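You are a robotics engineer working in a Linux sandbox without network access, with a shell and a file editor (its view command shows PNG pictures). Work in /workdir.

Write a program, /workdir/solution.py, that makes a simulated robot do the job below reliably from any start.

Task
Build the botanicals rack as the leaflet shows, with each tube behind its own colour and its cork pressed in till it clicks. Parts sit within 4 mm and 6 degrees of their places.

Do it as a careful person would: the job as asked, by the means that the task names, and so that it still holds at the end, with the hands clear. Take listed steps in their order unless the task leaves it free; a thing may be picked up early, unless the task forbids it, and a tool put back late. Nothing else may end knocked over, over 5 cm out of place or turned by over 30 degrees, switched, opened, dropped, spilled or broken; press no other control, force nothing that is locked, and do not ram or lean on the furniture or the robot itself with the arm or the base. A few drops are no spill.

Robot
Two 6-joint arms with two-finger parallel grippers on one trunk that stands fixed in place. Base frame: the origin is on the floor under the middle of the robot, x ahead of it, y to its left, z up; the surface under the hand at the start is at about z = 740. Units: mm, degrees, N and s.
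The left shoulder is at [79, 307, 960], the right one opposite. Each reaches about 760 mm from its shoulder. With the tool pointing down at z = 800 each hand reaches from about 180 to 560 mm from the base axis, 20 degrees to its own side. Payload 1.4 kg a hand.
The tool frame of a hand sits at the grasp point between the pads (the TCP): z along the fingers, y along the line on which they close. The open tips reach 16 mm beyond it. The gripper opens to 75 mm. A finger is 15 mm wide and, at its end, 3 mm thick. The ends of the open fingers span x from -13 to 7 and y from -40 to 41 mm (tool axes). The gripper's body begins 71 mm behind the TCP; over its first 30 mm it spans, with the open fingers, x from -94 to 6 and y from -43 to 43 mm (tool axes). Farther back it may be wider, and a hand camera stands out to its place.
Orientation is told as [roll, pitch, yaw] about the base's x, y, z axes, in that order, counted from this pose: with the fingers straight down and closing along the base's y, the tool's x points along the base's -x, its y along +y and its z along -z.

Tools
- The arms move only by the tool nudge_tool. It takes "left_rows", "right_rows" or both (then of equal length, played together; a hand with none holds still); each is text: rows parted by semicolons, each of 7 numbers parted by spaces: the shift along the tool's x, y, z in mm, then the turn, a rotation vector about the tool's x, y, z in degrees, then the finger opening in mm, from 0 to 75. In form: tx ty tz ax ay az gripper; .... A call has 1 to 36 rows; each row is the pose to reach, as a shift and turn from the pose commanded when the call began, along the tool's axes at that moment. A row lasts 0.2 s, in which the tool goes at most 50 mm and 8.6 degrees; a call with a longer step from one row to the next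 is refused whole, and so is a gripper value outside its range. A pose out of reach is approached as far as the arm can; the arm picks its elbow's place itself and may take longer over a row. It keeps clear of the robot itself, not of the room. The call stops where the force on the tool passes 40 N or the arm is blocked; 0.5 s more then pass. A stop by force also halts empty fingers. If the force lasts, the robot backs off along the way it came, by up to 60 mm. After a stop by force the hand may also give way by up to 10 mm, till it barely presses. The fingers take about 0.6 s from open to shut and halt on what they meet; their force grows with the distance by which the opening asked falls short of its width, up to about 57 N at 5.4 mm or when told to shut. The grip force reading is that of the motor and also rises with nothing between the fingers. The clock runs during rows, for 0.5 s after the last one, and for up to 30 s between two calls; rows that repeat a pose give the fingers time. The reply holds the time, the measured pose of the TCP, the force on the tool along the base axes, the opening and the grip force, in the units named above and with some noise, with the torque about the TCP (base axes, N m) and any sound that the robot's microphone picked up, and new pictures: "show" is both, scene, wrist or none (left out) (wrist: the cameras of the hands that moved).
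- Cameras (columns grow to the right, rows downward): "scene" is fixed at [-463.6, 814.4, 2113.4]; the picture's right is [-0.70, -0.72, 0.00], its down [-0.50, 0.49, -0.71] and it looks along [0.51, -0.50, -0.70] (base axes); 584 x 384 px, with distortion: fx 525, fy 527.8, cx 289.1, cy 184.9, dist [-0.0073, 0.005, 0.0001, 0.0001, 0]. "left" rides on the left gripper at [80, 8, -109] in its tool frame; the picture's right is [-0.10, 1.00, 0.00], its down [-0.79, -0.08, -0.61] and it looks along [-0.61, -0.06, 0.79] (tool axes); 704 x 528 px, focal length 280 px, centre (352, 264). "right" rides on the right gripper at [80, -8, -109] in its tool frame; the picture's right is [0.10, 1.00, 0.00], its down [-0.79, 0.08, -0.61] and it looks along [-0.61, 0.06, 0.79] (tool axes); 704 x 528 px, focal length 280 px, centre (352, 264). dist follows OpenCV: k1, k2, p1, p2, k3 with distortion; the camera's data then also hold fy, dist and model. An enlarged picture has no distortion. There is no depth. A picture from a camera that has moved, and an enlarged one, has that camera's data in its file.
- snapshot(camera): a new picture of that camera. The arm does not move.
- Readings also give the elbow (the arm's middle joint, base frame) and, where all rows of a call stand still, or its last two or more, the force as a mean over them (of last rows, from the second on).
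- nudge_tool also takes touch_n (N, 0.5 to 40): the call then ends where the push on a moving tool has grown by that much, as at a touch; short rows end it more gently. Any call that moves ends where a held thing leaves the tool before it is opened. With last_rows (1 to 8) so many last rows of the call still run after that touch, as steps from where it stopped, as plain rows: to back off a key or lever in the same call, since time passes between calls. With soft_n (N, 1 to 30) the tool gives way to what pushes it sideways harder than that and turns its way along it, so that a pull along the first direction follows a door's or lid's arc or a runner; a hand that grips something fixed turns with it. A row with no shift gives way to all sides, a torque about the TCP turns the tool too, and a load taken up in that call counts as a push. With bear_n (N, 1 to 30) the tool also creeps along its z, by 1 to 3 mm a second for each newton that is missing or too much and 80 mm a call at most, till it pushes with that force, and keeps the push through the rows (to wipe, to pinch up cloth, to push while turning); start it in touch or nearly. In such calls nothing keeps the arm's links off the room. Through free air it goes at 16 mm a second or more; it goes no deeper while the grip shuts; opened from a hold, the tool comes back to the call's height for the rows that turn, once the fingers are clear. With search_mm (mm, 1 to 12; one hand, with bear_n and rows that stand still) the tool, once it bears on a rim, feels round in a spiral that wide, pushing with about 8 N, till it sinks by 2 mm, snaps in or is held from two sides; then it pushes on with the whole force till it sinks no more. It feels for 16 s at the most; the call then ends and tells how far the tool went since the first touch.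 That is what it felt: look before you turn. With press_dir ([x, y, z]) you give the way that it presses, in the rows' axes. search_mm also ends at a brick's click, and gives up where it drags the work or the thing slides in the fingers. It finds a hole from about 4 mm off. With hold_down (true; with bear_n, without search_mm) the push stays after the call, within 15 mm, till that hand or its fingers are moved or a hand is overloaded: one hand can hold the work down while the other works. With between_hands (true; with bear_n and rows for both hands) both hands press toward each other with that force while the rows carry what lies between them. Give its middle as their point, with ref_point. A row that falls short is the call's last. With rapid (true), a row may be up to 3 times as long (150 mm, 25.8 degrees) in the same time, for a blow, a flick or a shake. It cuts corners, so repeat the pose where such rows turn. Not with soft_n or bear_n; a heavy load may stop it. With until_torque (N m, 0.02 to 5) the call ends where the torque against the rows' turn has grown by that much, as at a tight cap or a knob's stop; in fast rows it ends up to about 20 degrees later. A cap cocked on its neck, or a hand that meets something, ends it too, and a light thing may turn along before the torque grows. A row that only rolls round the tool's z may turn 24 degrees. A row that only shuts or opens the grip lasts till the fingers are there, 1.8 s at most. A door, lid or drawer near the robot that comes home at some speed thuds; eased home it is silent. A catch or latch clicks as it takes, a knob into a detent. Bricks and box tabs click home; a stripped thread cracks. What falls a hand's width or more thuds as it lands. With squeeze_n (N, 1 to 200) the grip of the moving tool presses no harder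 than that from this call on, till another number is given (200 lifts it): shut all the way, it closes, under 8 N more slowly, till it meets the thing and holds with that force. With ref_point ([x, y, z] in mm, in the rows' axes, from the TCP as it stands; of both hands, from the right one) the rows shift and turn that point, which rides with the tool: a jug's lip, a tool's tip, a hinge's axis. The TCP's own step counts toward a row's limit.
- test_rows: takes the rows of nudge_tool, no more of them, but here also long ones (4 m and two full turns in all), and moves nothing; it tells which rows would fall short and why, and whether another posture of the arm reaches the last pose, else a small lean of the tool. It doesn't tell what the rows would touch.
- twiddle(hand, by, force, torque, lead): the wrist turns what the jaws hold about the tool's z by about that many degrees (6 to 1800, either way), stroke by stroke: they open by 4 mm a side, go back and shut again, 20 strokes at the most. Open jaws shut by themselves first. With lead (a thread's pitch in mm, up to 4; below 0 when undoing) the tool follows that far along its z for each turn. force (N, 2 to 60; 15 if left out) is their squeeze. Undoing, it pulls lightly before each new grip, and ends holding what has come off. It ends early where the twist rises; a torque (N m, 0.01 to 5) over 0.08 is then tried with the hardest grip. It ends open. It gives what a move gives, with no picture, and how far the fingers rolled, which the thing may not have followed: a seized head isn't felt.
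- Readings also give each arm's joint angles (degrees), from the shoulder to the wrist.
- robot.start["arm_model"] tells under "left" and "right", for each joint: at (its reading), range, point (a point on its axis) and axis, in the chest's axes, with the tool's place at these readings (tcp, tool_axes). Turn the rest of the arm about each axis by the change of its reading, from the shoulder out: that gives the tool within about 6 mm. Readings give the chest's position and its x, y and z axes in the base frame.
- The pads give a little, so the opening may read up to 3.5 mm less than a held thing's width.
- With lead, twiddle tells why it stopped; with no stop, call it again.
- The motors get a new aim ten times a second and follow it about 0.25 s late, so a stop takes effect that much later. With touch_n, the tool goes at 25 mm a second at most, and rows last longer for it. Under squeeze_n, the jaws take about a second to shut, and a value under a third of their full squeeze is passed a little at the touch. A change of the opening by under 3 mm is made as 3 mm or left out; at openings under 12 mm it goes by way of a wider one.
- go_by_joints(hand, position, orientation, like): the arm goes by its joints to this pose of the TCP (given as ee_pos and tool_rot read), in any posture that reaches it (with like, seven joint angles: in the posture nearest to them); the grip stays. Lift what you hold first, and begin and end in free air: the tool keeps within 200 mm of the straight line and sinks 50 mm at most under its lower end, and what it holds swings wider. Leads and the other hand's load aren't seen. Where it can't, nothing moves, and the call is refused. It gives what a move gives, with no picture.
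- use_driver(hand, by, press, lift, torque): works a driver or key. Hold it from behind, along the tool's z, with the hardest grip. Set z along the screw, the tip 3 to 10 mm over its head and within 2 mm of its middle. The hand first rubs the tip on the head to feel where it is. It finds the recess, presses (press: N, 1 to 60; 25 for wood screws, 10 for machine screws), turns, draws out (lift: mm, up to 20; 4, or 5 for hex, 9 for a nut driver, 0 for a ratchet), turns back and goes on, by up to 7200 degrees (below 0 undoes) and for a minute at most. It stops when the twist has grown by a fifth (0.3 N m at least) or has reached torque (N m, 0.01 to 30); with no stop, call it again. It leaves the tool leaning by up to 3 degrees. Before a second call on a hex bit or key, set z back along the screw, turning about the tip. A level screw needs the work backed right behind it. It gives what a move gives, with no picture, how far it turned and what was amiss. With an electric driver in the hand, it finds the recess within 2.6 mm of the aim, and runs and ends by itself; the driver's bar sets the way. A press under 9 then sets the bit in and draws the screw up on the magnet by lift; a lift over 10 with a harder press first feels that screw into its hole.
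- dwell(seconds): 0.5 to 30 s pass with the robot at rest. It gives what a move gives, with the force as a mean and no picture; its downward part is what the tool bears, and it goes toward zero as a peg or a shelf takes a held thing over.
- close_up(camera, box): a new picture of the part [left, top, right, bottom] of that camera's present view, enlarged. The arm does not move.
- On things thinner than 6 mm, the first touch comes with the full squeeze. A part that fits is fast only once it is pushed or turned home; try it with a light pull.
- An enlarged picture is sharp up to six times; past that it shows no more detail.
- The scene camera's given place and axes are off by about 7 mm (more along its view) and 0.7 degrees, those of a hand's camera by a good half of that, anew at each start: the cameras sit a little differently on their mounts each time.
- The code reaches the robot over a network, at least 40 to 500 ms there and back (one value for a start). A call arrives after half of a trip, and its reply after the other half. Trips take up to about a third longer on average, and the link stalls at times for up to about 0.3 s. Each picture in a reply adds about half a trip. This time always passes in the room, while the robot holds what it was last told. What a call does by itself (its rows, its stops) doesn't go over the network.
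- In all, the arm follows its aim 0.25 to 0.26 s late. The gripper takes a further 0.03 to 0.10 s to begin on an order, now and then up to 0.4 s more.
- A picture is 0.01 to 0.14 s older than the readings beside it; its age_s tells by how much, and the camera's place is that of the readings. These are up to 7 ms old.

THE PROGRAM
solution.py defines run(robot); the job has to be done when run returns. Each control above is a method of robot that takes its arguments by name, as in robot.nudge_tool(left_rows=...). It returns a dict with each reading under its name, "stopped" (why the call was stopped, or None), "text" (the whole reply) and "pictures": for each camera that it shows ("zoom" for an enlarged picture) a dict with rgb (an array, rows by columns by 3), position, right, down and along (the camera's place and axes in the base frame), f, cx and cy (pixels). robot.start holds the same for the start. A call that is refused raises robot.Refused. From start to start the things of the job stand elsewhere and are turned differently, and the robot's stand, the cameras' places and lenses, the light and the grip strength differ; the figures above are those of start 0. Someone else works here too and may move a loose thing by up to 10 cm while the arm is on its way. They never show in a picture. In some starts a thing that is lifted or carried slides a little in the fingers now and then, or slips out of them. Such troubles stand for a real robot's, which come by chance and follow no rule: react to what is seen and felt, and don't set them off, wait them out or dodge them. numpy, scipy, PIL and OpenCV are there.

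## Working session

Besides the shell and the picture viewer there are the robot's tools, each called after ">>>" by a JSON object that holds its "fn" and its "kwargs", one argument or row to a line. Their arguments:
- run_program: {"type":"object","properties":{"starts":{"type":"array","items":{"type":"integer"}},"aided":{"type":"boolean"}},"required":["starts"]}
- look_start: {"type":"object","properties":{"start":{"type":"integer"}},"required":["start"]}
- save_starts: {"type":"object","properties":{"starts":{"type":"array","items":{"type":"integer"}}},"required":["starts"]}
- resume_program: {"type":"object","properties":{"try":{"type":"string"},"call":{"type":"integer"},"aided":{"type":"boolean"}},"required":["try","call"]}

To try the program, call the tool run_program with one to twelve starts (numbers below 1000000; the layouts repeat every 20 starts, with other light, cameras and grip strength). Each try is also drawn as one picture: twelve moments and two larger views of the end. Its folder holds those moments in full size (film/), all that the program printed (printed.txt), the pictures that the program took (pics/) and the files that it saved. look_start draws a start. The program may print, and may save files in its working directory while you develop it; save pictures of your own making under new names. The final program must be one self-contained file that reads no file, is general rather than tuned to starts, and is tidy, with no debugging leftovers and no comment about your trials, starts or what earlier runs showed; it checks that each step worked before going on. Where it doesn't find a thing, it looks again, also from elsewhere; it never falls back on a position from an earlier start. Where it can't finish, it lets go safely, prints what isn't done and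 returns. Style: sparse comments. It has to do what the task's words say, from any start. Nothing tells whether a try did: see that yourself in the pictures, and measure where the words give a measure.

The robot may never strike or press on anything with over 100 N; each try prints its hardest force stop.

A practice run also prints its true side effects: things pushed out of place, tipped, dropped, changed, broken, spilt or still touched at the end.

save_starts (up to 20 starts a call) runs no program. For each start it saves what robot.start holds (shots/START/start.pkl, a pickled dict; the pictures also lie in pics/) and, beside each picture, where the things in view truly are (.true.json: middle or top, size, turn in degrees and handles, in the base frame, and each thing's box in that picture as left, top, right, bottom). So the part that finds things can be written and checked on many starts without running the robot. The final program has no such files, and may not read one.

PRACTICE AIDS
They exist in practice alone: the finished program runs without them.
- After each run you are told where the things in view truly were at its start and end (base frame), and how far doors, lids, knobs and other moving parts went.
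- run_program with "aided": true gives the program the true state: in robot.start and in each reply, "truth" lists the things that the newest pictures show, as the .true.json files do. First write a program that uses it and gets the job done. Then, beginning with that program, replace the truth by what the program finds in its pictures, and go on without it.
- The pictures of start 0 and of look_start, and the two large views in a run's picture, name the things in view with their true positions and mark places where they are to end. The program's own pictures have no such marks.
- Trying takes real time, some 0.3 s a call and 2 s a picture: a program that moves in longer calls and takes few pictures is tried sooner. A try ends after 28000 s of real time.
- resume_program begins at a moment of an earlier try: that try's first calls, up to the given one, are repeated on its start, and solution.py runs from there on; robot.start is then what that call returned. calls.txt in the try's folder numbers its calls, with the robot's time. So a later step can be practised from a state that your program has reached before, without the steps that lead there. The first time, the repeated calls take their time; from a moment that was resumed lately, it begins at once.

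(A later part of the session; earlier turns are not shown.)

```bash
cd /workdir; cat dev/p3_things.py dev/p5_scene.py
```

```text
# ------------------------------------------------------------- the parts
# Each part's own frame stands in the middle of its underside.

BASE_TOP, SLOT_X, SHOULDER = 24.0, 140.0, 77.0
SLOT_FLOOR, HOLE_FLOOR = 10.0, 10.0
HOLES = np.array([-105.0, -63.0, -21.0, 21.0, 63.0, 105.0])
LABELS = ("blue", "brown", "pink", "yellow", "green", "white")
BLOCK_PLACES = box_corners((-55, 0, 55), (-30, 30), [5])
BAND = (93.0, 109.0)
BASE_MARKS = np.vstack(
    [rectangle(0, -35, BASE_TOP + 0.2, 126, 11, LIGHT)]
    + [rectangle(s * SLOT_X, 0, BASE_TOP, 7.65, 25.7, DARK, 3) for s in (-1, 1)]
    + [arc(x, 0, BASE_TOP, 13.5, DARK) for x in HOLES])
RAIL_MARKS = np.vstack(
    [rectangle(s * SLOT_X, 0, 12, 7.75, 11.6, ANY, 3) for s in (-1, 1)]
    + [arc(x, 0, 12, 13.5, ANY) for x in HOLES])


def block_of(x, y, low, high):
    return (-x, -y, low), (x, y, high), False


def rod(r, low, high):
    return (-r, -r, low), (r, r, high), True


def unhidden(edges, eye, solid):
    return edges[~hides([(np.eye(4), *solid)], eye, edges[:, :3])]


def base_edges(eye):
    return np.vstack([box_edges((-160, -50, 0), (160, 50, BASE_TOP), eye, DARK), BASE_MARKS])


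def rail_edges(eye):
    return np.vstack([box_edges((-160, -25, 0), (160, 25, 12), eye, WARM, radius=0.3), RAIL_MARKS])


def block_edges(eye):
    return box_edges((-85, -56, 0), (85, 56, 36), eye, WARM)


def side_edges(eye):
    """The short edges across the thickness are sampled more closely: they alone tell the place along the face."""
    body = box_edges((-7, -25, 0), (7, 25, SHOULDER), eye, WARM, ANY, 1.2, 1.2)
    body = body[(abs(body[:, 1]) > 12) | (body[:, 2] < SHOULDER - 2)]
    tenon = box_edges((-7, -11.1, SHOULDER), (7, 11.1, 92), eye, ANY, ANY, 1.2, 1.2)
    edges = np.vstack([unhidden(body, eye, block_of(7, 11.1, SHOULDER, 92)), tenon[tenon[:, 2] > SHOULDER + 1.5]])
    return edges[(abs(edges[:, 3]) > 0.5) | (np.arange(len(edges)) % 3 == 0)]


def cork_edges(eye):
    stem = np.vstack([flanks(9.8, 1, 11, eye, WARM, 2), rim(9.8, 0.5, eye, WARM, True, -1)])
    return np.vstack([unhidden(stem, eye, rod(13.5, 11, 26)), flanks(13.5, 11, 24, eye, WARM, 2),
                      rim(13.5, 11, eye, ANY, True, -1), rim(13.5, 24.1, eye, ANY, True, 1),
                      rim(12.3, 26, eye, WARM, False, 1, 14)])


def band_edges(eye):
    return np.vstack([flanks(12.75, *BAND, eye, ANY, 2), rim(12.75, BAND[0], eye, ANY, True, -1, 18),
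                      rim(12.75, BAND[1], eye, LIGHT, True, 1, 22), rim(12.75, BAND[1], eye, ANY, False, 1, 22)])


def tube_edges(eye):
    """The glass hardly shows: the band and the contents stand for the tube."""
    contents = np.vstack([flanks(10.8, 3, BAND[0], eye, ANY, 6), rim(10.8, 1.8, eye, ANY, True, -1, 30)])
    return np.vstack([band_edges(eye), unhidden(contents, eye, rod(12.75, *BAND))])


def pestle_edges(eye):
    return np.vstack([flanks(12.2, 9, 100, eye, ANY, 4), flanks(12.2, 100, 124, eye, ANY, r_high=13),
                      rim(10.8, 0, eye, ANY, True, -1, 22), rim(11, 133, eye, ANY, False, 1, 18)])


def leaflet_edges(eye):
    return np.vstack([line((-210, 0, 0), (210, 0, 0), (0, -1, 0), ANY, 6)]
                     + [line((s * 210, 0, 0), (s * 210, 96, 265), (s, 0, 0), ANY, 6) for s in (-1, 1)])


def ring(name, weight, r, z, n=6):
    return [(name, (r * np.cos(a), r * np.sin(a), z), weight) for a in np.arange(n) * 2 * np.pi / n]


class Kind:
    """What one sort of part looks like. Its look repeats every period degrees (0: round)."""

    def __init__(self, name, edges, solids, probes, period, turn_step=0, sure=1.1):
        self.name, self.edges, self.solids, self.probes = name, edges, solids, probes
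        self.period, self.sure = period, sure
        self.least = 0.35 if name in ("block", "tube") else 0.5
        self.yaws = np.arange(0, period, turn_step) if period else [0]
        self.corners = np.vstack([box_corners(*zip(low, high)) for low, high, _ in solids])
        self.height = self.corners[:, 2].max()
        self.apart = 22 if self.corners[:, 0].max() < 50 else 60
        turns = np.arange(-3, 4) * turn_step / 2.5 if period else [0]
        self.steps = step_grid([0], [0], turns, np.arange(-12, 13, 3), np.arange(-12, 13, 3), [0])


BASE = Kind("base", base_edges, [block_of(160, 50, 0, BASE_TOP)],
            [p for name, x in zip(LABELS, HOLES) for p in probes_at(name, 1, (x - 8, x + 8), (-39, -31), [BASE_TOP])]
            + probes_at("slate", 0.6, np.linspace(-145, 145, 7), (-12, 15, 38), [BASE_TOP])
            + probes_at("slate", -0.6, np.linspace(-120, 120, 4), (-75, 75), [0]), 360, 3)
RAIL = Kind("rail", rail_edges, [block_of(160, 25, 0, 12)],
            probes_at("wood", 1, np.linspace(-152, 152, 9), (-19, 19), [12])
            + probes_at("wood", -1, np.linspace(-150, 150, 7), (-42, 42), [6])
            + probes_at("wood", -2, (-176, 176), (-12, 12), [6]), 180, 3, 1.4)
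BLOCK = Kind("block", block_edges, [block_of(85, 56, 0, 36)],
             probes_at("wood", 1, (-78, -27, 27, 78), (-49, 0, 49), [36])
             + probes_at("vivid", 1, (-78, -27, 27, 78), (-49, 49), [36])
             + probes_at("vivid", 1.5, (-55, 0, 55), (-30, 30), (70, 106))
             + probes_at("wood", -1, np.linspace(-70, 70, 3), (-85, 85), [18])
             + probes_at("wood", -1, (-112, 112), (-35, 0, 35), [18]), 180, 5, 1.0)
SIDE = Kind("side", side_edges, [block_of(7, 25, 0, SHOULDER), block_of(7, 11.1, SHOULDER, 92)],
            probes_at("wood", 1, [0], (-20, 0, 20), (6, 40, 72)) + probes_at("wood", 2, [0], [0], [88])
            + probes_at("wood", -0.4, (-24, 24), (-12, 12), (6, 72))
            + probes_at("wood", -0.4, [0], (-42, 42), (6, 72)), 180, 15, 1.2)
CORK = Kind("cork", cork_edges, [rod(9.8, 0, 11), rod(13.5, 11, 26)],
            ring("wood", 1, 8, 22) + ring("wood", -0.75, 26, 16, 8), 0, 0, 1.3)
TUBE = Kind("tube", tube_edges, [rod(12.7, 0, 125)], [], 0)
PESTLE = Kind("pestle", pestle_edges, [rod(12.2, 0, 100), rod(13, 100, 137)], [], 0)
LEAFLET = Kind("leaflet", leaflet_edges,
               [((-210, 0.36 * z, z), (210, 193 - 0.36 * z, z + 22), False) for z in range(0, 264, 22)],
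               [p for z in (8, 50, 130) for p in probes_at("white", 1, np.linspace(-195, 195, 7), [0.36 * z], [z])]
               + probes_at("white", -1.5, np.linspace(-195, 195, 7), [-14], [0])
               + probes_at("white", -2, (-228, 228), (10, 30), [0]), 360, 3, 0.9)
LEAFLET.yaws = np.arange(-130, -49, 3)
PLATFORM = Kind("platform", None, [((-90, -440, -150), (157, 440, -98), False)], [], 0)
AREA = np.array([190.0, -580.0]), np.array([680.0, 500.0])
ON_TABLE = np.diag(1 / np.r_[0.5 * DEG, 0.5 * DEG, 10 * DEG, 15, 15, 3] ** 2)
PUSHES = step_grid([0], [0], [0], np.arange(-108, 109, 4), np.arange(-108, 109, 4), [0])


def fit_standing(view, kind, T, solids=(), prior=ON_TABLE):
    """Finds a thing that stands within about 12 mm of T."""
    T = snap([view], T, kind.edges, kind.steps, solids, 3)
    return fit_pose([view], T, kind.edges, prior, (6, 4, 3, 2, 2), solids)


def search_base(view, solids=()):
    best = None
    for _, T in search([view], BASE.probes, (220, -300), (680, 260), 4, BASE.yaws, 2):
        fit = fit_pose([view], T, base_edges, spread(4, 20), (14, 10, 7, 5, 3, 2, 2), solids)
        if best is None or fit.good * fit.count > best.good * best.count:
            best = fit
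    return best


# ------------------------------------------------------ where everything is

class Thing:
    """A part, on the table or riding with its holder (another part or an arm)."""

    def __init__(self, kind, T, name=None, holder=None):
        self.kind, self.name = kind, name or kind.name
        self.put(T, holder)
        self.place = None

    def put(self, T, holder=None):
        self.holder = holder
        self.local = T if holder is None else inv(holder.pose()) @ T

    def pose(self):
        return self.local if self.holder is None else self.holder.pose() @ self.local


def solids_of(things, *but):
    return [(T, *solid) for thing in things if thing not in but
            for T in [thing.pose()] for solid in thing.kind.solids]


def family(things, thing):
    """A thing and all that rides on it."""
    return [thing] + [part for other in things if other.holder is thing for part in family(things, other)]


def joined(parts):
    """The first part's kind, with the edges of all the parts."""
    kind = copy.copy(parts[0].kind)
    members = [(part.kind, inv(parts[0].pose()) @ part.pose()) for part in parts]

    def edges_of(eye):
        rows = []
        for member, T in members:
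            edges = moved(T, member.edges(apply(inv(T), eye)))
            others = [(U, *solid) for other, U in members if U is not T for solid in other.solids]
            rows.append(edges[~hides(others, eye, edges[:, :3])])
        return np.vstack(rows)

    kind.edges = edges_of
    return kind


def gap(solids, points, most=30.0):
    """The least distance between points and solids, below 0 where they overlap."""
    near, far = points.min(0), points.max(0)
    for T, low, high, is_round in solids:
        middle = T[:3, :3] @ np.add(low, high) / 2 + T[:3, 3]
        half = abs(T[:3, :3]) @ np.subtract(high, low) / 2 + max(most, 0)
        if (middle + half < near).any() or (middle - half > far).any():
            continue
        X = (points - T[:3, 3]) @ T[:3, :3]
        d = np.maximum(low - X, X - high)
        if is_round:
            d = np.c_[np.hypot(X[:, 0], X[:, 1]) - high[0], d[:, 2]]
        most = min(most, (norm(np.maximum(d, 0), axis=1) + np.minimum(d.max(1), 0)).min())
    return most


def wireframe(corners, pitch):
    return np.vstack([np.linspace(a, b, int(norm(b - a) / pitch) + 2)
                      for a, b in itertools.combinations(np.array(corners, float), 2)])


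def cloud_of(kind):
    """Points spread over a part."""
    pieces = []
    for low, high, is_round in kind.solids:
        if is_round:
            pieces += [arc(0, 0, z, high[0], 0, n=8)[:, :3] for z in np.linspace(low[2], high[2], 7)]
        else:
            pieces.append(wireframe(box_corners(*zip(low, high)), 12))
    return np.vstack(pieces)


def upright(T, z=None):
    return standing(T[0, 3], T[1, 3], yaw_of(T), T[2, 3] if z is None else z)


def best_views(views, kind, T, solids, count):
    def worth(view):
        edges = in_sight(view, T, kind.edges(apply(inv(T), view.cam[:3, 3])), solids)[0]
        return len(edges) / norm(view.cam[:3, 3] - T[:3, 3])
    return sorted(views, key=worth, reverse=True)[:count]


def rate(views, kind, T, solids):
    """The best fit of a part that stands near T, and how well the views bear it out."""
    fits = [fit_standing(view, kind, T, solids) for view in best_views(views, kind, T, solids, 3)]
    worths = [fit.good * min(fit.count / 25, 1) for fit in fits]
    return fits[np.argmax(worths)], np.mean(sorted(worths)[-2:])


def refind(views, things, thing):
    """Rates a standing part where it was; a large one, whose holes repeat, also against places near by."""
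    parts = family(things, thing)
    kind, T, solids = joined(parts), thing.pose(), solids_of(things, *parts)
    rated, starts = [rate(views, kind, T, solids)], []
    if thing.kind in (BASE, RAIL, BLOCK):
        starts.append(snap(best_views(views, kind, T, solids, 2), T, kind.edges, PUSHES, solids, 4))
    if thing.kind in (BASE, RAIL):
        starts += [rated[0][0].T @ shift(x) for x in range(-105, 106, 21) if x]
    rated += [rate(views, kind, start, solids) for start in starts]
    say('  refind', thing.name, *[f'{w:.2f}' for f, w in rated])  #D
    return max(rated, key=lambda pair: pair[1] + 0.04 * (pair is rated[0]))


def find(views, kind, count, known, area=AREA):
    """Up to count standing parts of a kind, clear of the known things, the surest first."""
    solids, cloud, ranked = solids_of(known), cloud_of(kind), []
    for score, T in search(views, kind.probes, *area, 4, kind.yaws, count + 8 + len(known) // 2, kind.apart):
        if len(ranked) > count + 1 or score < 0.25 or gap(solids, apply(T, cloud)) < -9:
            continue
        fit, worth = rate(views, kind, T, solids)
        ranked.append((score + worth, upright(fit.T, TABLE)))
    found = []
    for worth, T in sorted(ranked, key=lambda pair: -pair[0]):
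        say('  find', kind.name, worth, T[:2, 3], yaw_of(T))  #D
        if len(found) < count and worth > kind.sure and gap(solids + solids_of(found), apply(T, cloud)) > -4:
            found.append(Thing(kind, T))
    return found


def colour_scores(views, T, solids):
    """How well the band of a tube standing at T fits each label's colour."""
    total, votes = np.zeros(len(LABELS)), 1e-3
    for view in views:
        eye = apply(inv(T), view.cam[:3, 3])
        a, b = facing(12.8, eye)
        points = apply(T, np.vstack([arc(0, 0, z, 12.8, 0, a + 0.5, b - 0.5, 6)[:, :3] for z in (97, 101, 105)]))
        uv = view.project(points)
        weight = sample(view.free, uv) * ~hides(solids, view.cam[:3, 3], points) * (view.f / norm(eye)) ** 2
        weight *= apply(inv(view.cam), points)[:, 2] > 20
        total += [weight @ sample(view.colour(name), uv) for name in LABELS]
        votes += weight.sum()
    return total / votes


def find_tubes(views, block, things):
    """The tubes and the pestle that are not among the things, by their colours in the block."""
    wanted = [name for name in LABELS if all(thing.name != name for thing in things)]
    solids = solids_of(things, block)
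    free = [Thing(TUBE, block.pose() @ shift(*place), holder=block) for place in BLOCK_PLACES]
    free = [spot for spot in free if gap(solids, apply(spot.pose(), [[0, 0, 60]])) > 0]
    if not wanted or not free:
        return []
    if len(wanted) < len(LABELS):
        worths = [rate(views, TUBE, spot.pose(), solids_of(things))[1] for spot in free]
        say('  occupied', np.array(worths) * 10)  #D
        free = [spot for spot, worth in zip(free, worths) if worth > 0.4]
    scores = np.reshape([colour_scores(views, spot.pose(), solids + solids_of(free, spot)) for spot in free], (-1, 6))
    scores, found = scores[:, [LABELS.index(name) for name in wanted]], []
    for i, j in zip(*linear_sum_assignment(-scores)):
        say('  tube', i, wanted[j], scores[i])  #D
        if scores[i, j] > -0.7:
            found.append(Thing(PESTLE if wanted[j] == "white" else TUBE, free[i].pose(), wanted[j], block))
    return found
```

```bash
cd /workdir; cat dev/p6_plan.py; grep -n "^def \|^class \|^[A-Z_]* =" dev/p1_geom.py dev/p2_see.py
```

```text
# ------------------------------------------------------ grips and routes

class Grip:
    """How a kind of part is taken: across width, with the fingertips at height tip."""

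    def __init__(self, width, tip, heading, tilts, best, slack):
        self.width, self.tip, self.heading = width, tip, heading
        self.tilts, self.best, self.slack = tilts, best, slack

    def hold(self, tilt):
        """The tool's pose in the part's axes."""
        return tool_pose((0, 0, self.tip), self.heading, tilt) @ shift(z=-16)


GRIPS = {
    SIDE: Grip(14, 54, 90, range(-10, 51, 10), 10, 22),
    RAIL: Grip(50, 2, 0, range(-20, 31, 10), 0, 20),
    TUBE: Grip(25, 100, 90, range(0, 66, 5), 15, 16),
    PESTLE: Grip(25, 108, 90, range(0, 66, 5), 15, 16),
    CORK: Grip(27, 14, 90, range(0, 46, 5), 10, 20),
}
RELEASE = 8.0


class Place:
    """Where a part belongs on its holder; entries are the heights of the openings on its way down."""

    def __init__(self, stage, name, holder, seat, entries):
        self.stage, self.name, self.holder, self.seat, self.entries = stage, name, holder, seat, entries
        self.kind = (SIDE, RAIL, TUBE, CORK, PESTLE)[stage]


RAIL_SEAT = SLOT_FLOOR + SHOULDER
TWO_HOLES = [RAIL_SEAT + 12 - HOLE_FLOOR, BASE_TOP - HOLE_FLOOR]
PLACES = ([Place(0, "side", "base", shift(x, 0, SLOT_FLOOR), [BASE_TOP - SLOT_FLOOR]) for x in (-SLOT_X, SLOT_X)]
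          + [Place(1, "rail", "base", shift(z=RAIL_SEAT), [15])]
          + [Place(2, name, "base", shift(x, 0, HOLE_FLOOR), TWO_HOLES) for name, x in zip(LABELS[:5], HOLES)]
          + [Place(3, "cork", name, shift(z=114), [11]) for name in LABELS[:5]]
          + [Place(4, "white", "base", shift(HOLES[5], 0, HOLE_FLOOR), TWO_HOLES)])


@functools.cache
def hand_cloud(opening, sign):
    """Points spread over the gripper, its camera and the wrist."""
    pieces = [wireframe(part, 7 if i < 4 else 18) for i, part in enumerate(gripper_parts(opening, sign))]
    pieces.append(wireframe(box_corners((0, 104), (sign * 8 - 20, sign * 8 + 20), (-100, -135)), 20))
    pieces.append(box_corners((60, 88), (sign * 8 - 20, sign * 8 + 20), [-88]))
    pieces += [arc(-44, 0, z, 50, 0, n=14)[:, :3] for z in range(-110, -280, -25)]
    points = np.vstack(pieces)
    return points[np.unique(np.round(points / 3), axis=0, return_index=True)[1]]


def clearance(arm, T, opening, solids, most=30.0):
    """The gap between the hand at T and the things; all but the fingertips keep off the table."""
    cloud = hand_cloud(round(opening), SIGN[arm.hand])
    points = apply(T, cloud)
    return gap(solids, points, min(most, points[cloud[:, 2] < -20, 2].min() - TABLE))


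def turned(kind, T):
    """The poses in which a part at T looks the same."""
    return [T @ frame(rot_z(turn)) for turn in range(0, 360, kind.period or 10)]


def best_stance(arm, kind, T, hold, opening, solids, rise):
    """The best (worth, pose of the part) in which to hold a part at T and lift it by rise."""
    options = []
    for pose in turned(kind, T):
        tool = pose @ hold
        bearing = np.degrees(np.arctan2(*(tool[:3, 3] - arm.chain.points[0])[1::-1]))
        askew = abs(wrap(yaw_of(tool) + 180 - bearing))
        room = min(arm.room(tool), arm.room(shift(z=rise) @ tool)) if askew < 112 else -1
        if room > 3:
            options.append((min(room, 16) / 2 - askew / 40, pose))
    best = (-np.inf, None)
    for worth, pose in sorted(options, key=lambda option: -option[0]):
        if worth + 10 < best[0]:
            break
        clear = clearance(arm, pose @ hold, opening, solids, 10)
        if clear > 1.5 and worth + clear > best[0]:
            hidden = hides(solids, (pose @ hold @ arm.mount)[:3, 3], apply(pose, [[0, 0, GRIPS[kind].tip]]))[0]
            best = max(best, (worth + clear - 2.5 * hidden, pose), key=lambda option: option[0])
    return best


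def best_carry(arms, kind, start, goal, rise, solids, failed=()):
    """The best (worth, arm, tilt) for taking a part at start and bringing it to goal; failed ways count less."""
    grip, best = GRIPS[kind], (-np.inf, None, None)
    for arm, tilt in itertools.product(arms, grip.tilts):
        hold = grip.hold(tilt)
        cost = abs(tilt - grip.best) / 8 + 3 * sum(abs(tilt - was) < 8 for used, was in failed if used is arm)
        if 1.4 * 18 - cost < best[0]:
            continue
        take = best_stance(arm, kind, start, hold, grip.width + grip.slack, solids, 60)[0]
        if take > -np.inf:
            put = best_stance(arm, kind, goal, hold, grip.width + RELEASE, solids, rise)[0]
            worth = min(take, put) + 0.2 * (take + put) - cost
            if worth > best[0]:
                best = (worth, arm, tilt)
    return best


def free_spots(kind, ground, solids):
    """Poses in which a part can stand clear of the others, inside the outline ground."""
    cloud = cloud_of(kind)
    feet = kind.corners[kind.corners[:, 2] == 0]
    for x, y, yaw in itertools.product(range(220, 620, 30), range(-500, 400, 30), range(0, kind.period or 1, 20)):
        T = standing(x, y, yaw)
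        inside = all(cv2.pointPolygonTest(ground, tuple(p[:2]), False) > 0 for p in apply(T, feet))
        if inside and gap(solids, apply(T, cloud), 25) >= 25:
            yield T


def raised(T, z):
    return shift(z=max(0, z - T[2, 3])) @ T


def route(arm, goal, cloud, solids):
    """Corners of a clear way to goal that starts and ends upright; None if there is none."""
    start = arm.pose()
    least = min(1, arm.room(start) - 0.5)

    def passable(A, B, margin):
        step = frame_step(inv(A) @ B)
        for t in np.linspace(0, 1, int(norm(step[3:]) / 20 + norm(step[:3]) / DEG / 8) + 2):
            T = between(A, B, t)
            points = apply(T, cloud)
            if arm.room(T) < least or points[:, 2].min() < TABLE + margin or gap(solids, points, margin) < margin:
                return False
        return True

    def column(T, margin):
        poses = []
        for lift in range(0, 280, 20):
            if arm.room(shift(z=lift) @ T) < least:
                break
            if passable(shift(z=lift) @ T, shift(z=lift) @ T, margin):
                poses.append(shift(z=lift) @ T)
        return poses[:2] + poses[2::2][:3]

    def by_joints(A, B):
        a, b = (arm.calibration.angles(arm.hand, T) for T in (A, B))
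        return [arm.calibration.actual(arm.hand, a + t * (b - a)) for t in (0.25, 0.5, 0.75)]

    middle = between(start, goal, 0.5)
    inward = unit(arm.chain.points[0] - middle[:3, 3]) * [1, 1, 0]
    vias = [[]] + [[raised(shift(*(inward * pull)) @ middle, z)] for pull in (0, 70, 140, -70) for z in (940, 1020)]
    for margin in (22, 12, 5):
        ends = list(itertools.product(column(start, margin), column(goal, margin)))
        ways = [[A, *via, B] for A, B in ends for via in vias + [by_joints(A, B)]]
        ways.sort(key=lambda way: norm(np.diff([T[:3, 3] for T in [start, *way, goal]], axis=0), axis=1).sum()
                  + 40 * len(way))
        known = {}
        for way in ways:
            for A, B in zip(way, way[1:]):
                if (id(A), id(B)) not in known:
                    known[id(A), id(B)] = passable(A, B, margin)
                if not known[id(A), id(B)]:
                    break
            else:
                way.append(goal)
                return [B for A, B in zip([start] + way, way) if norm(A - B) > 1e-6]
    return None
dev/p1_geom.py:12:TABLE = 740.0
dev/p1_geom.py:13:HANDS = ("left", "right")
dev/p1_geom.py:14:SIGN = {"left": 1, "right": -1}
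dev/p1_geom.py:15:UP = np.array([0.0, 0.0, 1.0])
dev/p1_geom.py:16:DOWNWARD = np.diag([-1.0, 1.0, -1.0])
dev/p1_geom.py:17:DEG = np.pi / 180
dev/p1_geom.py:23:def cross(a, b):
dev/p1_geom.py:27:def exp_rot(v):
dev/p1_geom.py:31:def log_rot(R):
dev/p1_geom.py:35:def rot_y(degrees):
dev/p1_geom.py:39:def rot_z(degrees):
dev/p1_geom.py:43:def frame(R=None, p=(0, 0, 0)):
dev/p1_geom.py:51:def shift(x=0.0, y=0.0, z=0.0):
dev/p1_geom.py:55:def inv(T):
dev/p1_geom.py:59:def apply(T, points):
dev/p1_geom.py:63:def step_frame(x):
dev/p1_geom.py:67:def frame_step(T):
dev/p1_geom.py:71:def adjoint(T):
dev/p1_geom.py:79:def standing(x, y, yaw, z=TABLE):
dev/p1_geom.py:83:def yaw_of(T):
dev/p1_geom.py:87:def lean_of(T):
dev/p1_geom.py:91:def wrap(angle, period=360):
dev/p1_geom.py:95:def unit(v):
dev/p1_geom.py:99:def tool_pose(p, yaw=0.0, tilt=0.0):
dev/p1_geom.py:104:def between(A, B, t):
dev/p1_geom.py:109:def orthonormal(M):
dev/p1_geom.py:114:def spread(turn, move):
dev/p1_geom.py:119:def angle_about(axis, u, v):
dev/p1_geom.py:124:def screw(point, axis, turn):
dev/p1_geom.py:129:class Chain:
dev/p2_see.py:7:COLOURS = {
dev/p2_see.py:20:class View:
dev/p2_see.py:82:def sample(image, uv):
dev/p2_see.py:91:def box_corners(xs, ys, zs):
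dev/p2_see.py:95:def gripper_parts(width, sign):
dev/p2_see.py:107:def line(a, b, out, kind, pitch=4.0, margin=1.5):
dev/p2_see.py:116:def moved(T, rows):
dev/p2_see.py:120:def rectangle(x, y, z, hx, hy, kind, pitch=4.0):
dev/p2_see.py:126:def arc(x, y, z, r, kind, start=0.0, end=2 * np.pi, n=16, rise=0.0):
dev/p2_see.py:132:def rounded(rows, eye, radius):
dev/p2_see.py:140:def box_edges(low, high, eye, kind, inner=None, pitch=4.0, radius=0.0):
dev/p2_see.py:160:def facing(r, eye):
dev/p2_see.py:166:def flanks(r, low, high, eye, kind, pitch=3.0, r_high=None):
dev/p2_see.py:176:def rim(r, z, eye, kind, near, rise, n=10):
dev/p2_see.py:186:def hides(solids, eye, points):
dev/p2_see.py:204:def find_edges(view, uv, along, out, kinds, reach):
dev/p2_see.py:230:def in_sight(view, T, edges, solids):
dev/p2_see.py:247:def edge_matches(view, T, edges, solids, reach):
dev/p2_see.py:256:def snap(views, T, edges_of, steps, solids, grain, doubt=0.0):
dev/p2_see.py:276:def step_grid(*ranges):
dev/p2_see.py:281:class Fit:
dev/p2_see.py:288:def fit_pose(views, T, edges_of, prior, reaches=(6, 3, 2), solids=(), anchor=None):
dev/p2_see.py:316:def search(views, probes, low, high, step, yaws, count=3, apart=25):
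dev/p2_see.py:342:def probes_at(name, weight, xs, ys, zs):
dev/p2_see.py:348:FINGER_OUTLINE = (
dev/p2_see.py:357:def finger_edges(width, hand):
dev/p2_see.py:365:def fit_mount(views, nominal):
```

```bash
cd /workdir; cat dev/e.sh dev/l.sh dev/build.sh; ls | head -50; sed -n 1,80p dev/dbg.py; cat /tmp/ed1.py
```

```text
#!/bin/bash
# e.sh run 'from' nth count : events without calls
awk -v p="$2" -v n="${3:-1}" '$0~p{c++} c>=n' /workdir/runs/$1/log.txt | grep -v '^ #\|settle\|TRUE\|SLIP\|GRIPPED\|travel\|  rack\|mounted\|check\|find' | head -${4:-40} | sed 's/-0\.0\b/0/g; s/\b0\.0\b/0/g; s/^ *//; s/^creep/c/; s/^feel/F/' | cut -c1-${5:-75} | tr '\n' '|' ; echo
#!/bin/bash
# l.sh run 'from-pattern' nth count : compact log
awk -v p="$2" -v n="${3:-1}" '$0~p{c++} c>=n' /workdir/runs/$1/log.txt | grep -v 'snapshot\|close_up\|^  @' | head -${4:-80} | sed 's/-0\.0/0/g; s/\b0\.0\b/0/g' | cut -c1-170
#!/bin/bash
cd /workdir; cat dev/p[1-9]_*.py $(for f in "$@"; do echo dev/$f.py; done) > solution.py; python3 -m py_compile solution.py && wc -l solution.py
__pycache__
dev
pics
runs
shots
solution.py
start0


# ---- dev logging
import pickle as _pk, time as _tm
LOG=[]; _out=open('log.txt','w')
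def dstep(T): x=frame_step(T); return np.r_[x[:3]/DEG,x[3:]]
def say(*a):
    _out.write(' '.join('['+' '.join('%.1f'%v for v in x.ravel())+']' if isinstance(x,np.ndarray) else f'{x:.2f}' if isinstance(x,float) else str(x) for x in a)+'\n'); _out.flush()
_keepf=open('views.pkl','wb')
def keep(tag,v,*more):
    say('  @%d %s'%(len(LOG),tag)); LOG.append(1)
    _pk.dump((tag,v.hand,cv2.imencode('.png',v.rgb.astype('u1'))[1],v.f,v.centre+.5,v.q,v.tool,v.width,v.cam,v.mount)+more,_keepf); _keepf.flush()
_job=[None]; _slip={}; _ji=Job.__init__
def _jinit(self,robot): _ji(self,robot); _job[0]=self
Job.__init__=_jinit
_seen={}; _call=Link.call; _n=[0]
def _logged(self,name,**k):
    r=_call(self,name,**k); _n[0]+=1
    for t in r.get('truth') or []:
        c=np.array(t['centre'],float); old=_seen.setdefault(t['name'],[])
        if not any(abs(c-o).max()<1.5 for o in old): old.append(c); say('   TRUE',t['name'],c,t.get('yaw'),t.get('foot_top_z'))
    if _job[0] and r.get('truth') and 'left_ee_pos' in r:
        for a in _job[0].arms:
            th=_job[0].held(a)
            if not th: _slip.pop(a.hand,None); continue
            T=a.calibration.actual(a.hand,a.chain.solve(a.told()))@th.local; mid=apply(T,[0,0,th.kind.height/2])
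            d=min((np.array(t['centre'])-mid for t in r['truth']),key=norm); d=T[:3,:3].T@d; key=T[:3,:3]@d
            now=apply(th.local,d+[0,0,th.kind.height/2])
            if a.hand not in _slip or norm(now-_slip[a.hand])>3.5:
                say('   SLIP' if a.hand in _slip else '   GRIPPED',th.name,d,'z',mid[2],'w',r[a.hand+'_gripper_width']); _slip[a.hand]=now
    if name in('snapshot','close_up'):
        say(' #%d'%_n[0],name,np.array(r[k['camera']+'_ee_pos']) if 'left_ee_pos' in r and k['camera']!='scene' else ''); return r
    h='left' if 'left_rows' in k or k.get('hand')=='left' else 'right'
    o={a:b for a,b in k.items() if 'rows' not in a or a=='last_rows'}; rows=k.get(h+'_rows','').split(';')
    extra=[l for l in r['text'].split('\n') if l and not any(l.startswith(p) for p in('time','left','right','chest'))]
    say(' #%d'%_n[0],h[0],len(rows),'['+' '.join('%.1f'%float(v) for v in rows[-1].split())+']',o or '','->',np.array(r[h+'_ee_pos']),'F',np.array(r[h+'_contact_force']),'w',r[h+'_gripper_width'],r['stopped'] or '',' | '.join(extra)[:300])
    return r
Link.call=_logged
_K={k.name:k for k in(BASE,RAIL,BLOCK,SIDE,CORK,TUBE,PESTLE,LEAFLET,PLATFORM)}
def _state(o,job):
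    def enc(v):
        if isinstance(v,Kind): return ('K',v.name)
        if isinstance(v,Place): return ('P',PLACES.index(v))
        if isinstance(v,Thing): return ('T',job.things.index(v)) if v in job.things else None
        if isinstance(v,Arm): return ('A',job.arms.index(v))
        if isinstance(v,list): return [enc(x) for x in v]
        if isinstance(v,tuple): return ('L',[enc(x) for x in v])
        return v
    return {k:enc(v) for k,v in o.__dict__.items() if k not in('link','calibration','chain','chains','arms','things','views')}
def ck(job,tag=''):
    st={k:v for k,v in _start[0].items() if k!='pictures'}; st['pictures']={c:{k:v for k,v in p.items() if k!='rgb'} for c,p in _start[0]['pictures'].items()}
    _pk.dump((st,job.link.reply|{'pictures':None},_state(job,job),_state(job.calibration,job),[_state(a,job) for a in job.arms],[_state(t,job) for t in job.things],_n[0]),open('ck%d.pkl'%_n[0],'wb')); say('CK',_n[0],tag,'t',job.link.reply['time'],'cpu',_tm.process_time())
_start=[None]; _li=Link.__init__
def _init(self,robot):
    if _start[0] is None: _start[0]=robot.start
    _li(self,robot)
Link.__init__=_init
def restore(robot,path):
    st,reply,J,C,A,T,n=_pk.load(open(path,'rb')); now=robot.start; _n[0]=n
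    class R: start=st
    job=Job(R); job.link.robot=robot; job.link.reply=now if 'left_ee_pos' in now else reply
    job.things=[Thing(BASE,np.eye(4)) for _ in T]
    def dec(v):
        if isinstance(v,list): return [dec(x) for x in v]
        if isinstance(v,tuple) and v[0]=='L': return tuple(dec(v[1]))
        if isinstance(v,tuple) and len(v)==2 and isinstance(v[0],str): return _K[v[1]] if v[0]=='K' else PLACES[v[1]] if v[0]=='P' else job.things[v[1]] if v[0]=='T' else job.arms[v[1]]
        return v
    for o,d in [(job,J),(job.calibration,C),*zip(job.arms,A),*zip(job.things,T)]: o.__dict__.update({k:dec(v) for k,v in d.items()})
    return job

_run=run
def run(robot):
    try: _run(robot)
    except Exception:
        import traceback; say(traceback.format_exc()); print('CRASH',traceback.format_exc()[-300:])
import re
def sub(f,a,b,n=1):
    s=open(f).read(); assert s.count(a)>=1,(f,a[:60]); assert n!=1 or s.count(a)==1,(f,'many',a[:60]); open(f,'w').write(s.replace(a,b))
def between(f,a,b,new):
    s=open(f).read(); i=s.index(a); j=s.index(b,i) if b else len(s); open(f,'w').write(s[:i]+new+s[j:])
```

```bash
cd /workdir; ls runs | tail -14 | tr '\n' ' '; grep -n "TROUBLE\|PLAN" runs/026_start109/log.txt | tail -12 | cut -c1-90; dev/e.sh 026_start109 'PLAN white' 1 60 70; cat dev/lib.py | head -60
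```

```text
025_start112 025_start113 026_start102 026_start103 026_start104 026_start105 026_start106 026_start107 026_start108 026_start109 026_start110 026_start111 026_start114 026_start115 1403:PLAN cork left 25 17.91
1571:PLAN cork left 25 17.92
1691:PLAN cork left 20 18.52
1812:PLAN cork left 20 18.59
1931:PLAN white left 60 19.07
2145:TROUBLE the white is not in its place
2181:TROUBLE no white was found
2218:TROUBLE no white was found
2254:TROUBLE no white was found
2291:TROUBLE no white was found
2327:TROUBLE no white was found
2364:TROUBLE no white was found
PLAN white left 60 19.07|@81 stand|stand block 0.78 87 [0 -0.3 -0.2 0.6 -0.4 -0.7]|colour [-1.0 -1.0 -1.0 -1.0 -1.0 0.8]|@82 close|close white 0.67 142 [-0.4 -0.2 0 0.9 -0.5 0.4]|grasp miss [0.3 -0.1 0.4] 24.20|held 0.80 82 1 [-0.6 0.1 0 -0.1 -1.7 3.9]|@83 held|at 36 [-0.1 -0.3 0.3 0 -1.0 132.1]|held 0.83 163 2 [-0.6 0.1 0 -0.1 -2.0 4.0]|@84 held|at 20 [-0.1 -0.7 0 1.1 0.4 109.9]|held 0.83 243 3 [-0.7 0.1 0 -0.1 -2.0 4.0]|@85 held|at 9 [1.0 -0.6 -0.3 1.1 1.5 97.6]|c [1.1 1.5 97.6] [0 -1.0 -2.1] 0.30 [1.0 -0.6 -0.3]|c [1.3 0.1 94.6] [-0.1 -0.5 -2.0] 0.49 [1.0 -0.6 -0.4]|c [1.0 0.9 93.3] [-0.4 -1.2 -3.7] 0.78 [1.1 -0.5 -0.4]|c [0.8 -0.6 89.3] [-0.4 -0.5 -2.7] 0.76 [1.0 -0.6 -0.4]|c [0.8 -0.1 86.0] [-1.1 -0.6 -2.5] 0.63 [1.0 -0.6 -0.4]|c [0.6 0.1 82.3] [-1.4 -0.9 -1.8] 0.20 [0.9 -0.5 -0.4]|c [0.1 0 80.0] [-1.4 -0.7 -2.5] 0.60 [1.0 -0.5 -0.4]|c [0.4 0.3 72.5] [-2.0 -1.0 -3.0] 0.68 [1.0 -0.6 -0.5]|c [0.4 0.8 64.4] [-2.0 -1.6 -2.9] 0.31 [1.1 -0.6 -0.5]|c [-0.7 1.0 55.8] [-1.2 -2.6 -2.3] -0.57 [1.0 -0.6 -0.5]|c [-1.1 1.3 48.4] [-1.4 -3.3 -2.9] -0.81 [1.1 -0.6 -0.4]|c [-0.9 1.0 40.5] [-1.8 -3.1 -3.1] -0.58 [1.1 -0.6 -0.4]|c [-0.9 1.1 32.1] [-1.1 -3.6 -2.7] -1.20 [1.1 -0.6 -0.4]|c [-0.7 1.3 24.4] [-0.9 -3.9 -3.0] -1.30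 [1.0 -0.6 -0.4]|c [-0.5 2.1 21.4] [-0.7 -4.3 -3.0] -1.57 [0.9 -0.5 -0.4]|c [-0.4 3.0 18.4] [-0.5 -4.2 -3.0] -1.57 [1.0 -0.5 -0.3]|c [-0.3 2.8 16.5] [-0.8 -3.5 -4.1] -0.33 [0.9 -0.3 -0.2]|c [0.3 5.3 16.4] [-0.5 -5.0 -7.0] 0.17 [1.4 -0.3 -0.3]|c [0.1 9.2 16.7] [-0.4 -6.0 -10.2] 1.19 [2.1 -0.3 -0.3]|c [0.4 14.7 16.7] [-0.6 -7.5 -13.0] 1.63 [2.9 -0.3 -0.3]|c [1.2 22.0 16.9] [-0.8 -9.8 -16.1] 1.38 [3.4 -0.3 -0.4]|c [0.9 29.8 16.9] [-1.2 -10.5 -19.0] 2.41 [3.8 -0.3 -0.2]|@86 blocked|F [0 0] [0 0] [1.3 27.0 15.2]|F [0 0] [-0.1 0.3] [1.2 19.7 7.1]|CAUGHT white [1.2 19.7]|c [0.9 20.4 6.6] [-0.4 -6.1 -7.7] 0.09 [-1.6 -0.2 -0.1]|c [1.1 20.2 4.0] [-0.7 -3.9 -8.2] 1.94 [-1.9 -0.2 -0.2]|c [1.0 20.6 2.1] [-0.3 -4.1 -9.3] 2.54 [-2.0 -0.2 -0.1]|OPEN white [-1.4 -0.1] [24.7 -8.7 7.5]|SEATED white 0.22 0.28 0.16 0.36 82 [1.3 0 0 -0.2 -3.2 -0.2]|@87 seated|TROUBLE the white is not in its place|CK 787 True t 1343.70 cpu 50.52|base 0.70 840 [0.7 0.3 -0.2 -1.7 -1.8 -0.2]|occupied [3.5 2.9 2.9 3.6 2.5 3.5]|there? white base 0.59 [0 0.1 0 0 -16.2 -0.2]|CK 813 False t 1390.50 cpu 64.10|TROUBLE no white was found|CK 813 True t 1390.50 cpu 64.10|base 0.73 838 [0 -0.1 0.1 0.3 0.7 0.5]|occupied [2.6 3.5 3.1 2.5 2.1 4.0]|tube 0 white [-1.0]|there? white base 0.52 [0 0.1 0 -0.3 -6.8 0.4]|
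import glob,pickle,json,os
for f in sorted(glob.glob('/workdir/dev/p[1-9]_*.py')): exec(compile(open(f).read(),f,'exec'))
SAY=[True]
def say(*a):
    if SAY[0]: print(' '.join(np.array2string(x,precision=2,suppress_small=True) if isinstance(x,np.ndarray) else f'{x:.2f}' if isinstance(x,float) else str(x) for x in a))
def keep(*a): pass
def ck(*a): pass
np.set_printoptions(precision=2,suppress=True,linewidth=170)
def cam_of(p): return frame(orthonormal(np.array([p['right'],p['down'],p['along']]).T),p['position'])
def read_pose(r,h): return frame(Rotation.from_euler('xyz',r[h+'_tool_rot'],degrees=True).as_matrix()@DOWNWARD,r[h+'_ee_pos'])
def loadv(run):
    L=pickle.load(open(glob.glob(f'/workdir/runs/{run}/log.pkl')[0],'rb')); out=[]; last=None
    for name,k,r in L:
        if 'left_ee_pos' in r: last=r
        for c,p in (r.get('pictures') or {}).items():
            h=k['camera'] if c=='zoom' else c
            if h=='scene': continue
            v=View(p,h,np.array(last[h+'_joint angles'])[Chain.JOINTS],read_pose(last,h),last[h+'_gripper_width'])
            v.given=cam_of(p); v.tag=name; v.r=last; v.cmd=k.get('cmd',{}).get(h); out.append(v)
    return L,out
def overlay(v,T,E,im=None,col=(255,0,0),s=1,solids=(),gam=.7):
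    if im is None: im=cv2.resize((255*(v.rgb/255)**gam).astype('u1'),None,fx=s,fy=s,interpolation=cv2.INTER_CUBIC)
    if callable(E): E=E(apply(inv(T),v.cam[:3,3]))
    P=apply(T,E[:,:3]); P=P[~hides(solids,v.cam[:3,3],P)]
    for u in (v.project(P)+.5)*s-.5:
        if abs(u).max()<5000: cv2.circle(im,tuple(np.int32(np.round(u*16))),14,col,-1,cv2.LINE_AA,4)
    return im
def show(ims,n=3,name='/tmp/m.png',s=1):
    if isinstance(ims,np.ndarray): ims=[ims]; n=1
    h=max(i.shape[0] for i in ims); w=max(i.shape[1] for i in ims)
    ims=[cv2.copyMakeBorder(np.ascontiguousarray(i).astype('u1'),0,h-i.shape[0],0,w-i.shape[1],0) for i in ims]
    while len(ims)%n: ims.append(np.zeros_like(ims[0]))
    im=np.vstack([np.hstack(ims[i:i+n]) for i in range(0,len(ims),n)])
    if s!=1: im=cv2.resize(im,None,fx=s,fy=s,interpolation=cv2.INTER_AREA)
    cv2.imwrite(name,np.ascontiguousarray(im[...,::-1]))
def truth(s):
    out=[]
    for c in ('scene','left','right'):
        for x in json.load(open(f'/workdir/shots/{s%20}/pics/000_{c}.true.json'))['things']:
            if not any(o['name']==x['name'] and o['centre']==x['centre'] for o in out): out.append(x)
    return out
def tpose(t): return standing(*t['centre'][:2],t['yaw'],t['foot_top_z'][0])
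def dstep(T): x=frame_step(T); return np.r_[x[:3]/DEG,x[3:]]
def unpack(rec):
    tag,h,rgb,f,c,q,tool,w,cam,mount=rec[:10]
    v=View({'rgb':rgb,'f':f,'cx':c[0],'cy':c[1]},h,q,tool,w); v.set_mount(mount); v.cam=cam; v.tag=tag; return v
def loadx(run):
    L,*rest=pickle.load(open(glob.glob(f'/workdir/runs/{run}/log.pkl')[0],'rb')); return [unpack(r) for r in L],*rest
def loadk(run):
    f=open(glob.glob(f'/workdir/runs/{run}/views.pkl')[0],'rb'); out=[]
    while True:
        try: r=pickle.load(f)
        except Exception: return out
        out.append(r)
KINDS={k.name:k for k in(BASE,RAIL,BLOCK,SIDE,CORK,TUBE,PESTLE,LEAFLET,PLATFORM)}
def unk(r):
    v=unpack(r[:2]+(cv2.imdecode(r[2],1),)+r[3:]); v.more=r[10:]; return v
def drawk(r,plain=False):
    v=unk(r); im=(255*(v.rgb/255)**.75).astype('u1')
    if not plain and len(v.more)>1:
```

```bash
cd /workdir; grep -n "PLAN cork\|TROUBLE" runs/026_start115/log.txt | head -8 | cut -c1-90; awk '/PLAN cork/{c++} c==1' runs/026_start115/log.txt | grep -v '^ #\|settle\|travel\|refind' | sed 's/-0\.0\b/0/g; s/\b0\.0\b/0/g; s/^ *//' | cut -c1-80 | head -70 | tr '\n' '|'
```

```text
1278:PLAN cork left 35 16.46
1496:PLAN cork left 30 17.33
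1658:TROUBLE the rack is not where it was
1730:TROUBLE nothing is under the hand
1793:TROUBLE nothing is under the hand
1861:TROUBLE nothing is under the hand
1933:TROUBLE nothing is under the hand
1999:TROUBLE nothing is under the hand
PLAN cork left 35 16.46|@60 stand|stand cork 0.96 57 [0.1 0.1 0 -2.7 1.1 0.3]|@61 close|close cork 0.77 122 [-0.1 0.2 0 -1.0 0.2 -0.1]|TRUE cork [619.0 189.0 753.0] -100.00 [740.0, 766.0]|grasp miss [-0.8 -0.7 -0.4] 26.10|TRUE cork [616.0 190.0 781.0] -100.00 [768.0, 794.0]|GRIPPED cork [-2.7 15.7 -1.2] z 782.46 w 26.10|TRUE cork [514.0 -74.0 944.0] -127.00 [931.0, 957.0]|SLIP cork [-11.6 5.8 0.4] z 943.38 w 26.10|TRUE cork [514.0 -75.0 919.0] -127.00 [906.0, 933.0]|rack 0.78 184 [-0.2 0 0.1 -0.3 -0.7 0]|rack 0.76 259 [0 0 0 0 0 0]|mounted green 0.81 134 [-0.1 0.3 0 0.6 -0.1 0.9]|held 0.44 41 1 [-0.2 -0.1 0 0.4 -0.4 -0.3]|@62 held|at 36 [-0.5 0.1 0 0.6 -2.2 41.8]|TRUE cork [515.0 -77.0 908.0] -128.00 [894.0, 921.0]|rack 0.75 184 [0 0 0.1 -0.9 0.2 0.1]|rack 0.77 248 [0.2 0 -0.1 0.1 0.3 -0.1]|mounted green 0.83 128 [-0.2 0.3 0 0.8 0 0.8]|held 0.65 82 2 [-1.2 0.1 0 0.5 0.5 -0.5]|@63 held|at 20 [-1.2 0 -0.3 1.9 0.4 29.1]|TRUE cork [515.0 -75.0 895.0] -127.00 [882.0, 909.0]|TRUE cork [516.0 -75.0 897.0] -127.00 [884.0, 911.0]|rack 0.66 186 [-0.2 0 0.1 -0.6 -0.7 -0.3]|rack 0.71 239 [0 -0.1 -0.1 0.2 0.1 -0.1]|mounted green 0.84 122 [-0.1 0.3 0 0.6 0.1 1.0]|held 0.67 124 3 [-1.2 0.1 0 0.5 0.4 -0.5]|@64 held|at 9 [-0.1 0 0 -0.1 0.1 19.7]|creep [-0.1 0.1 17.7] [-1.5 0.8 2.0] -0.39 [-0.1 0 0]|creep [-0.2 1.1 17.6] [-1.5 -0.1 -1.0] 0.16 [0.2 0.1 0]|TRUE cork [516.0 -75.0 893.0] -127.00 [879.0, 906.0]|creep [-0.2 0.3 13.0] [-1.3 -0.3 0.7] -0.21 [0 0.1 0]|TRUE cork [515.0 -75.0 890.0] -127.00 [877.0, 903.0]|creep [-0.3 -0.7 9.9] [-1.3 0.4 0.8] -0.13 [-0.1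 0.1 0]|TRUE cork [516.0 -75.0 888.0] -127.00 [875.0, 901.0]|creep [-0.2 0.1 8.3] [-1.0 0.2 -0.6] 0.13 [0.1 0.1 0]|TRUE cork [516.0 -75.0 885.0] -127.00 [872.0, 899.0]|creep [-0.1 0.4 5.6] [-0.9 -0.1 -0.9] 0.14 [0.2 0.1 0]|TRUE cork [516.0 -75.0 883.0] -127.00 [870.0, 896.0]|creep [-0.1 0.5 3.1] [-1.3 -0.4 -1.5] 0.23 [0.3 0.1 0]|TRUE cork [516.0 -75.0 881.0] -127.00 [868.0, 894.0]|creep [0 0.6 1.1] [-0.9 -0.9 -2.5] 0.40 [0.4 0.1 0]|TRUE cork [517.0 -76.0 878.0] -127.00 [864.0, 891.0]|creep [0 1.0 -1.9] [-1.1 -1.7 -2.5] 0.28 [0.5 0 0]|creep [0 1.6 -2.2] [-1.5 -2.7 -5.2] 0.73 [0.9 0 0.1]|creep [-0.2 1.8 -2.8] [-0.7 -3.5 -7.7] 1.14 [1.3 0 0]|creep [-0.2 3.0 -2.5] [-1.4 -4.4 -11.0] 1.77 [1.7 -0.1 0.1]|TRUE cork [519.0 -77.0 878.0] -127.00 [864.0, 892.0]|creep [-0.1 3.9 -2.5] [-1.0 -4.3 -14.1] 2.52 [1.9 -0.1 0.1]|press 6 [1.0 -0.9 6.4] 2.27 False|SLIP cork [-13.9 8.8 3.2] z 873.62 w 26.10|press 8 [0 -0.8 7.9] 3.27 False|TRUE holed rail [493.0 -17.0 832.0] 112.00 [826.0, 838.0]|TRUE cork [514.0 -74.0 877.0] -127.00 [864.0, 891.0]|press 10 [-0.6 0.7 7.8] 4.36 False|TRUE cardamom tube [515.0 -75.0 813.0] -69.00 [750.0, 876.0]|SLIP cork [-15.5 10.5 5.9] z 871.15 w 26.10|press 12 [-0.7 1.9 10.2] 5.58 False|press 14 [1.8 -0.9 13.4] 6.33 False|press 16 [1.3 -0.8 14.9] 7.37 False|SLIP cork [-17.4 10.9 9.2] z 868.14 w 26.10|press 18 [0.5 -0.3 16.4] 8.52 False|press 20 [0.4 0.1 18.8] 10.88 False|SLIP cork [-13.6 7.5 1.4] z 876.52 w 26.10|TRUE cork [515.0 -76.0 878.0] -127.00 [864.0, 892.0]|
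```

```bash
cd /workdir; sed -n '1400,1660p' runs/026_start115/log.txt | grep -n 'TRUE\|press\|OPEN\|travel\|rack\|mounted\|heard\|SLIP\|CK\|PLAN' | sed 's/-0\.0\b/0/g; s/\b0\.0\b/0/g; s/: */:/' | cut -c1-110 | sed -n '12,62p'; grep 'TRUE holed rail' runs/026_start115/log.txt | tail -8
```

```text
35:TRUE cardamom tube [518.0 -74.0 813.0] -67.00 [750.0, 876.0]
37:TRUE cork [521.0 -73.0 878.0] -127.00 [864.0, 891.0]
40:press 6 [-0.4 0 5.9] 1.36 False
42:press 8 [-2.1 -0.8 8.2] 3.02 False
44:press 10 [-0.4 -0.8 9.7] 3.73 False
45:TRUE cork [515.0 -78.0 877.0] -127.00 [862.0, 892.0]
47:press 12 [0.6 0.3 12.1] 4.46 False
48:TRUE rack side [545.0 -147.0 796.0] -68.00 [750.0, 843.0]
49:TRUE cardamom tube [515.0 -77.0 813.0] -66.00 [750.0, 876.0]
50:TRUE cork [513.0 -79.0 877.0] -127.00 [862.0, 893.0]
52:press 14 [0 0.7 14.7] 5.07 False
53:TRUE holed rail [491.0 -19.0 833.0] 112.00 [826.0, 840.0]
54:TRUE cork [510.0 -81.0 877.0] -127.00 [862.0, 893.0]
56:press 16 [-0.6 0.4 16.9] 5.86 False
57:TRUE rack side [542.0 -149.0 799.0] -68.00 [750.0, 847.0]
58:TRUE holed rail [486.0 -22.0 834.0] 112.00 [825.0, 843.0]
59:TRUE juniper tube [450.0 78.0 813.0] -55.00 [750.0, 877.0]
60:TRUE coriander tube [465.0 39.0 813.0] -56.00 [750.0, 877.0]
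61:TRUE pink pepper tube [481.0 0 813.0] -51.00 [750.0, 877.0]
62:TRUE lemon peel tube [497.0 -39.0 813.0] -48.00 [750.0, 877.0]
63:TRUE cardamom tube [511.0 -80.0 813.0] -67.00 [749.0, 877.0]
64:TRUE cork [503.0 -86.0 877.0] -126.00 [860.0, 894.0]
66:press 18 [-2.5 -0.6 19.6] 7.25 False
67:TRUE rack side [437.0 110.0 799.0] -68.00 [750.0, 849.0]
68:TRUE holed rail [483.0 -24.0 835.0] 112.00 [825.0, 846.0]
69:TRUE juniper tube [448.0 76.0 813.0] -55.00 [750.0, 877.0]
70:TRUE coriander tube [464.0 37.0 813.0] -56.00 [750.0, 877.0]
71:TRUE pink pepper tube [479.0 -2.0 813.0] -51.00 [750.0, 877.0]
72:TRUE lemon peel tube [495.0 -41.0 813.0] -48.00 [749.0, 877.0]
73:TRUE cardamom tube [509.0 -81.0 813.0] -66.00 [749.0, 877.0]
74:TRUE cork [498.0 -89.0 877.0] -126.00 [859.0, 894.0]
76:press 20 [-0.1 0.2 18.7] 9.14 False
77:TRUE rack side [540.0 -151.0 800.0] -68.00 [750.0, 850.0]
78:TRUE cork [497.0 -91.0 876.0] -125.00 [858.0, 894.0]
80:press 22 [-0.4 0.7 20.6] 10.90 False
81:TRUE rack side [436.0 108.0 800.0] -68.00 [750.0, 850.0]
82:TRUE holed rail [481.0 -27.0 836.0] 111.00 [824.0, 848.0]
83:TRUE juniper tube [447.0 74.0 813.0] -54.00 [750.0, 877.0]
84:TRUE coriander tube [462.0 35.0 813.0] -55.00 [750.0, 877.0]
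85:TRUE pink pepper tube [478.0 -4.0 813.0] -50.00 [750.0, 877.0]
86:TRUE lemon peel tube [493.0 -43.0 813.0] -48.00 [750.0, 877.0]
87:TRUE cardamom tube [507.0 -84.0 813.0] -65.00 [749.0, 877.0]
88:TRUE cork [494.0 -94.0 874.0] -125.00 [857.0, 892.0]
89:#550 r 6 [10.1 -2.4 6.1 0.9 2.6 -0.6 0]  -> [480.0 -98.8 895.6] F [0.5 0.6 22.9] w 0.00  heard: snap
90:press 24 [0.5 0.6 22.9] 13.52 True
91:TRUE rack side [539.0 -153.0 801.0] -68.00 [750.0, 852.0]
92:TRUE holed rail [481.0 -29.0 837.0] 111.00 [824.0, 849.0]
96:CK 553 False t 916.20 cpu 43.02
97:PLAN cork left 30 17.33
98:travel right [280.0 -430.0 1010.0]
100:travel left [601.0 273.0 810.0]
   TRUE holed rail [486.0 -22.0 834.0] 112.00 [825.0, 843.0]
   TRUE holed rail [483.0 -24.0 835.0] 112.00 [825.0, 846.0]
   TRUE holed rail [481.0 -27.0 836.0] 111.00 [824.0, 848.0]
   TRUE holed rail [481.0 -29.0 837.0] 111.00 [824.0, 849.0]
   TRUE holed rail [483.0 -29.0 837.0] 111.00 [826.0, 849.0]
   TRUE holed rail [482.0 -25.0 837.0] 111.00 [826.0, 848.0]
   TRUE holed rail [481.0 -23.0 837.0] 111.00 [826.0, 848.0]
   TRUE holed rail [483.0 -21.0 836.0] 112.00 [826.0, 846.0]
```

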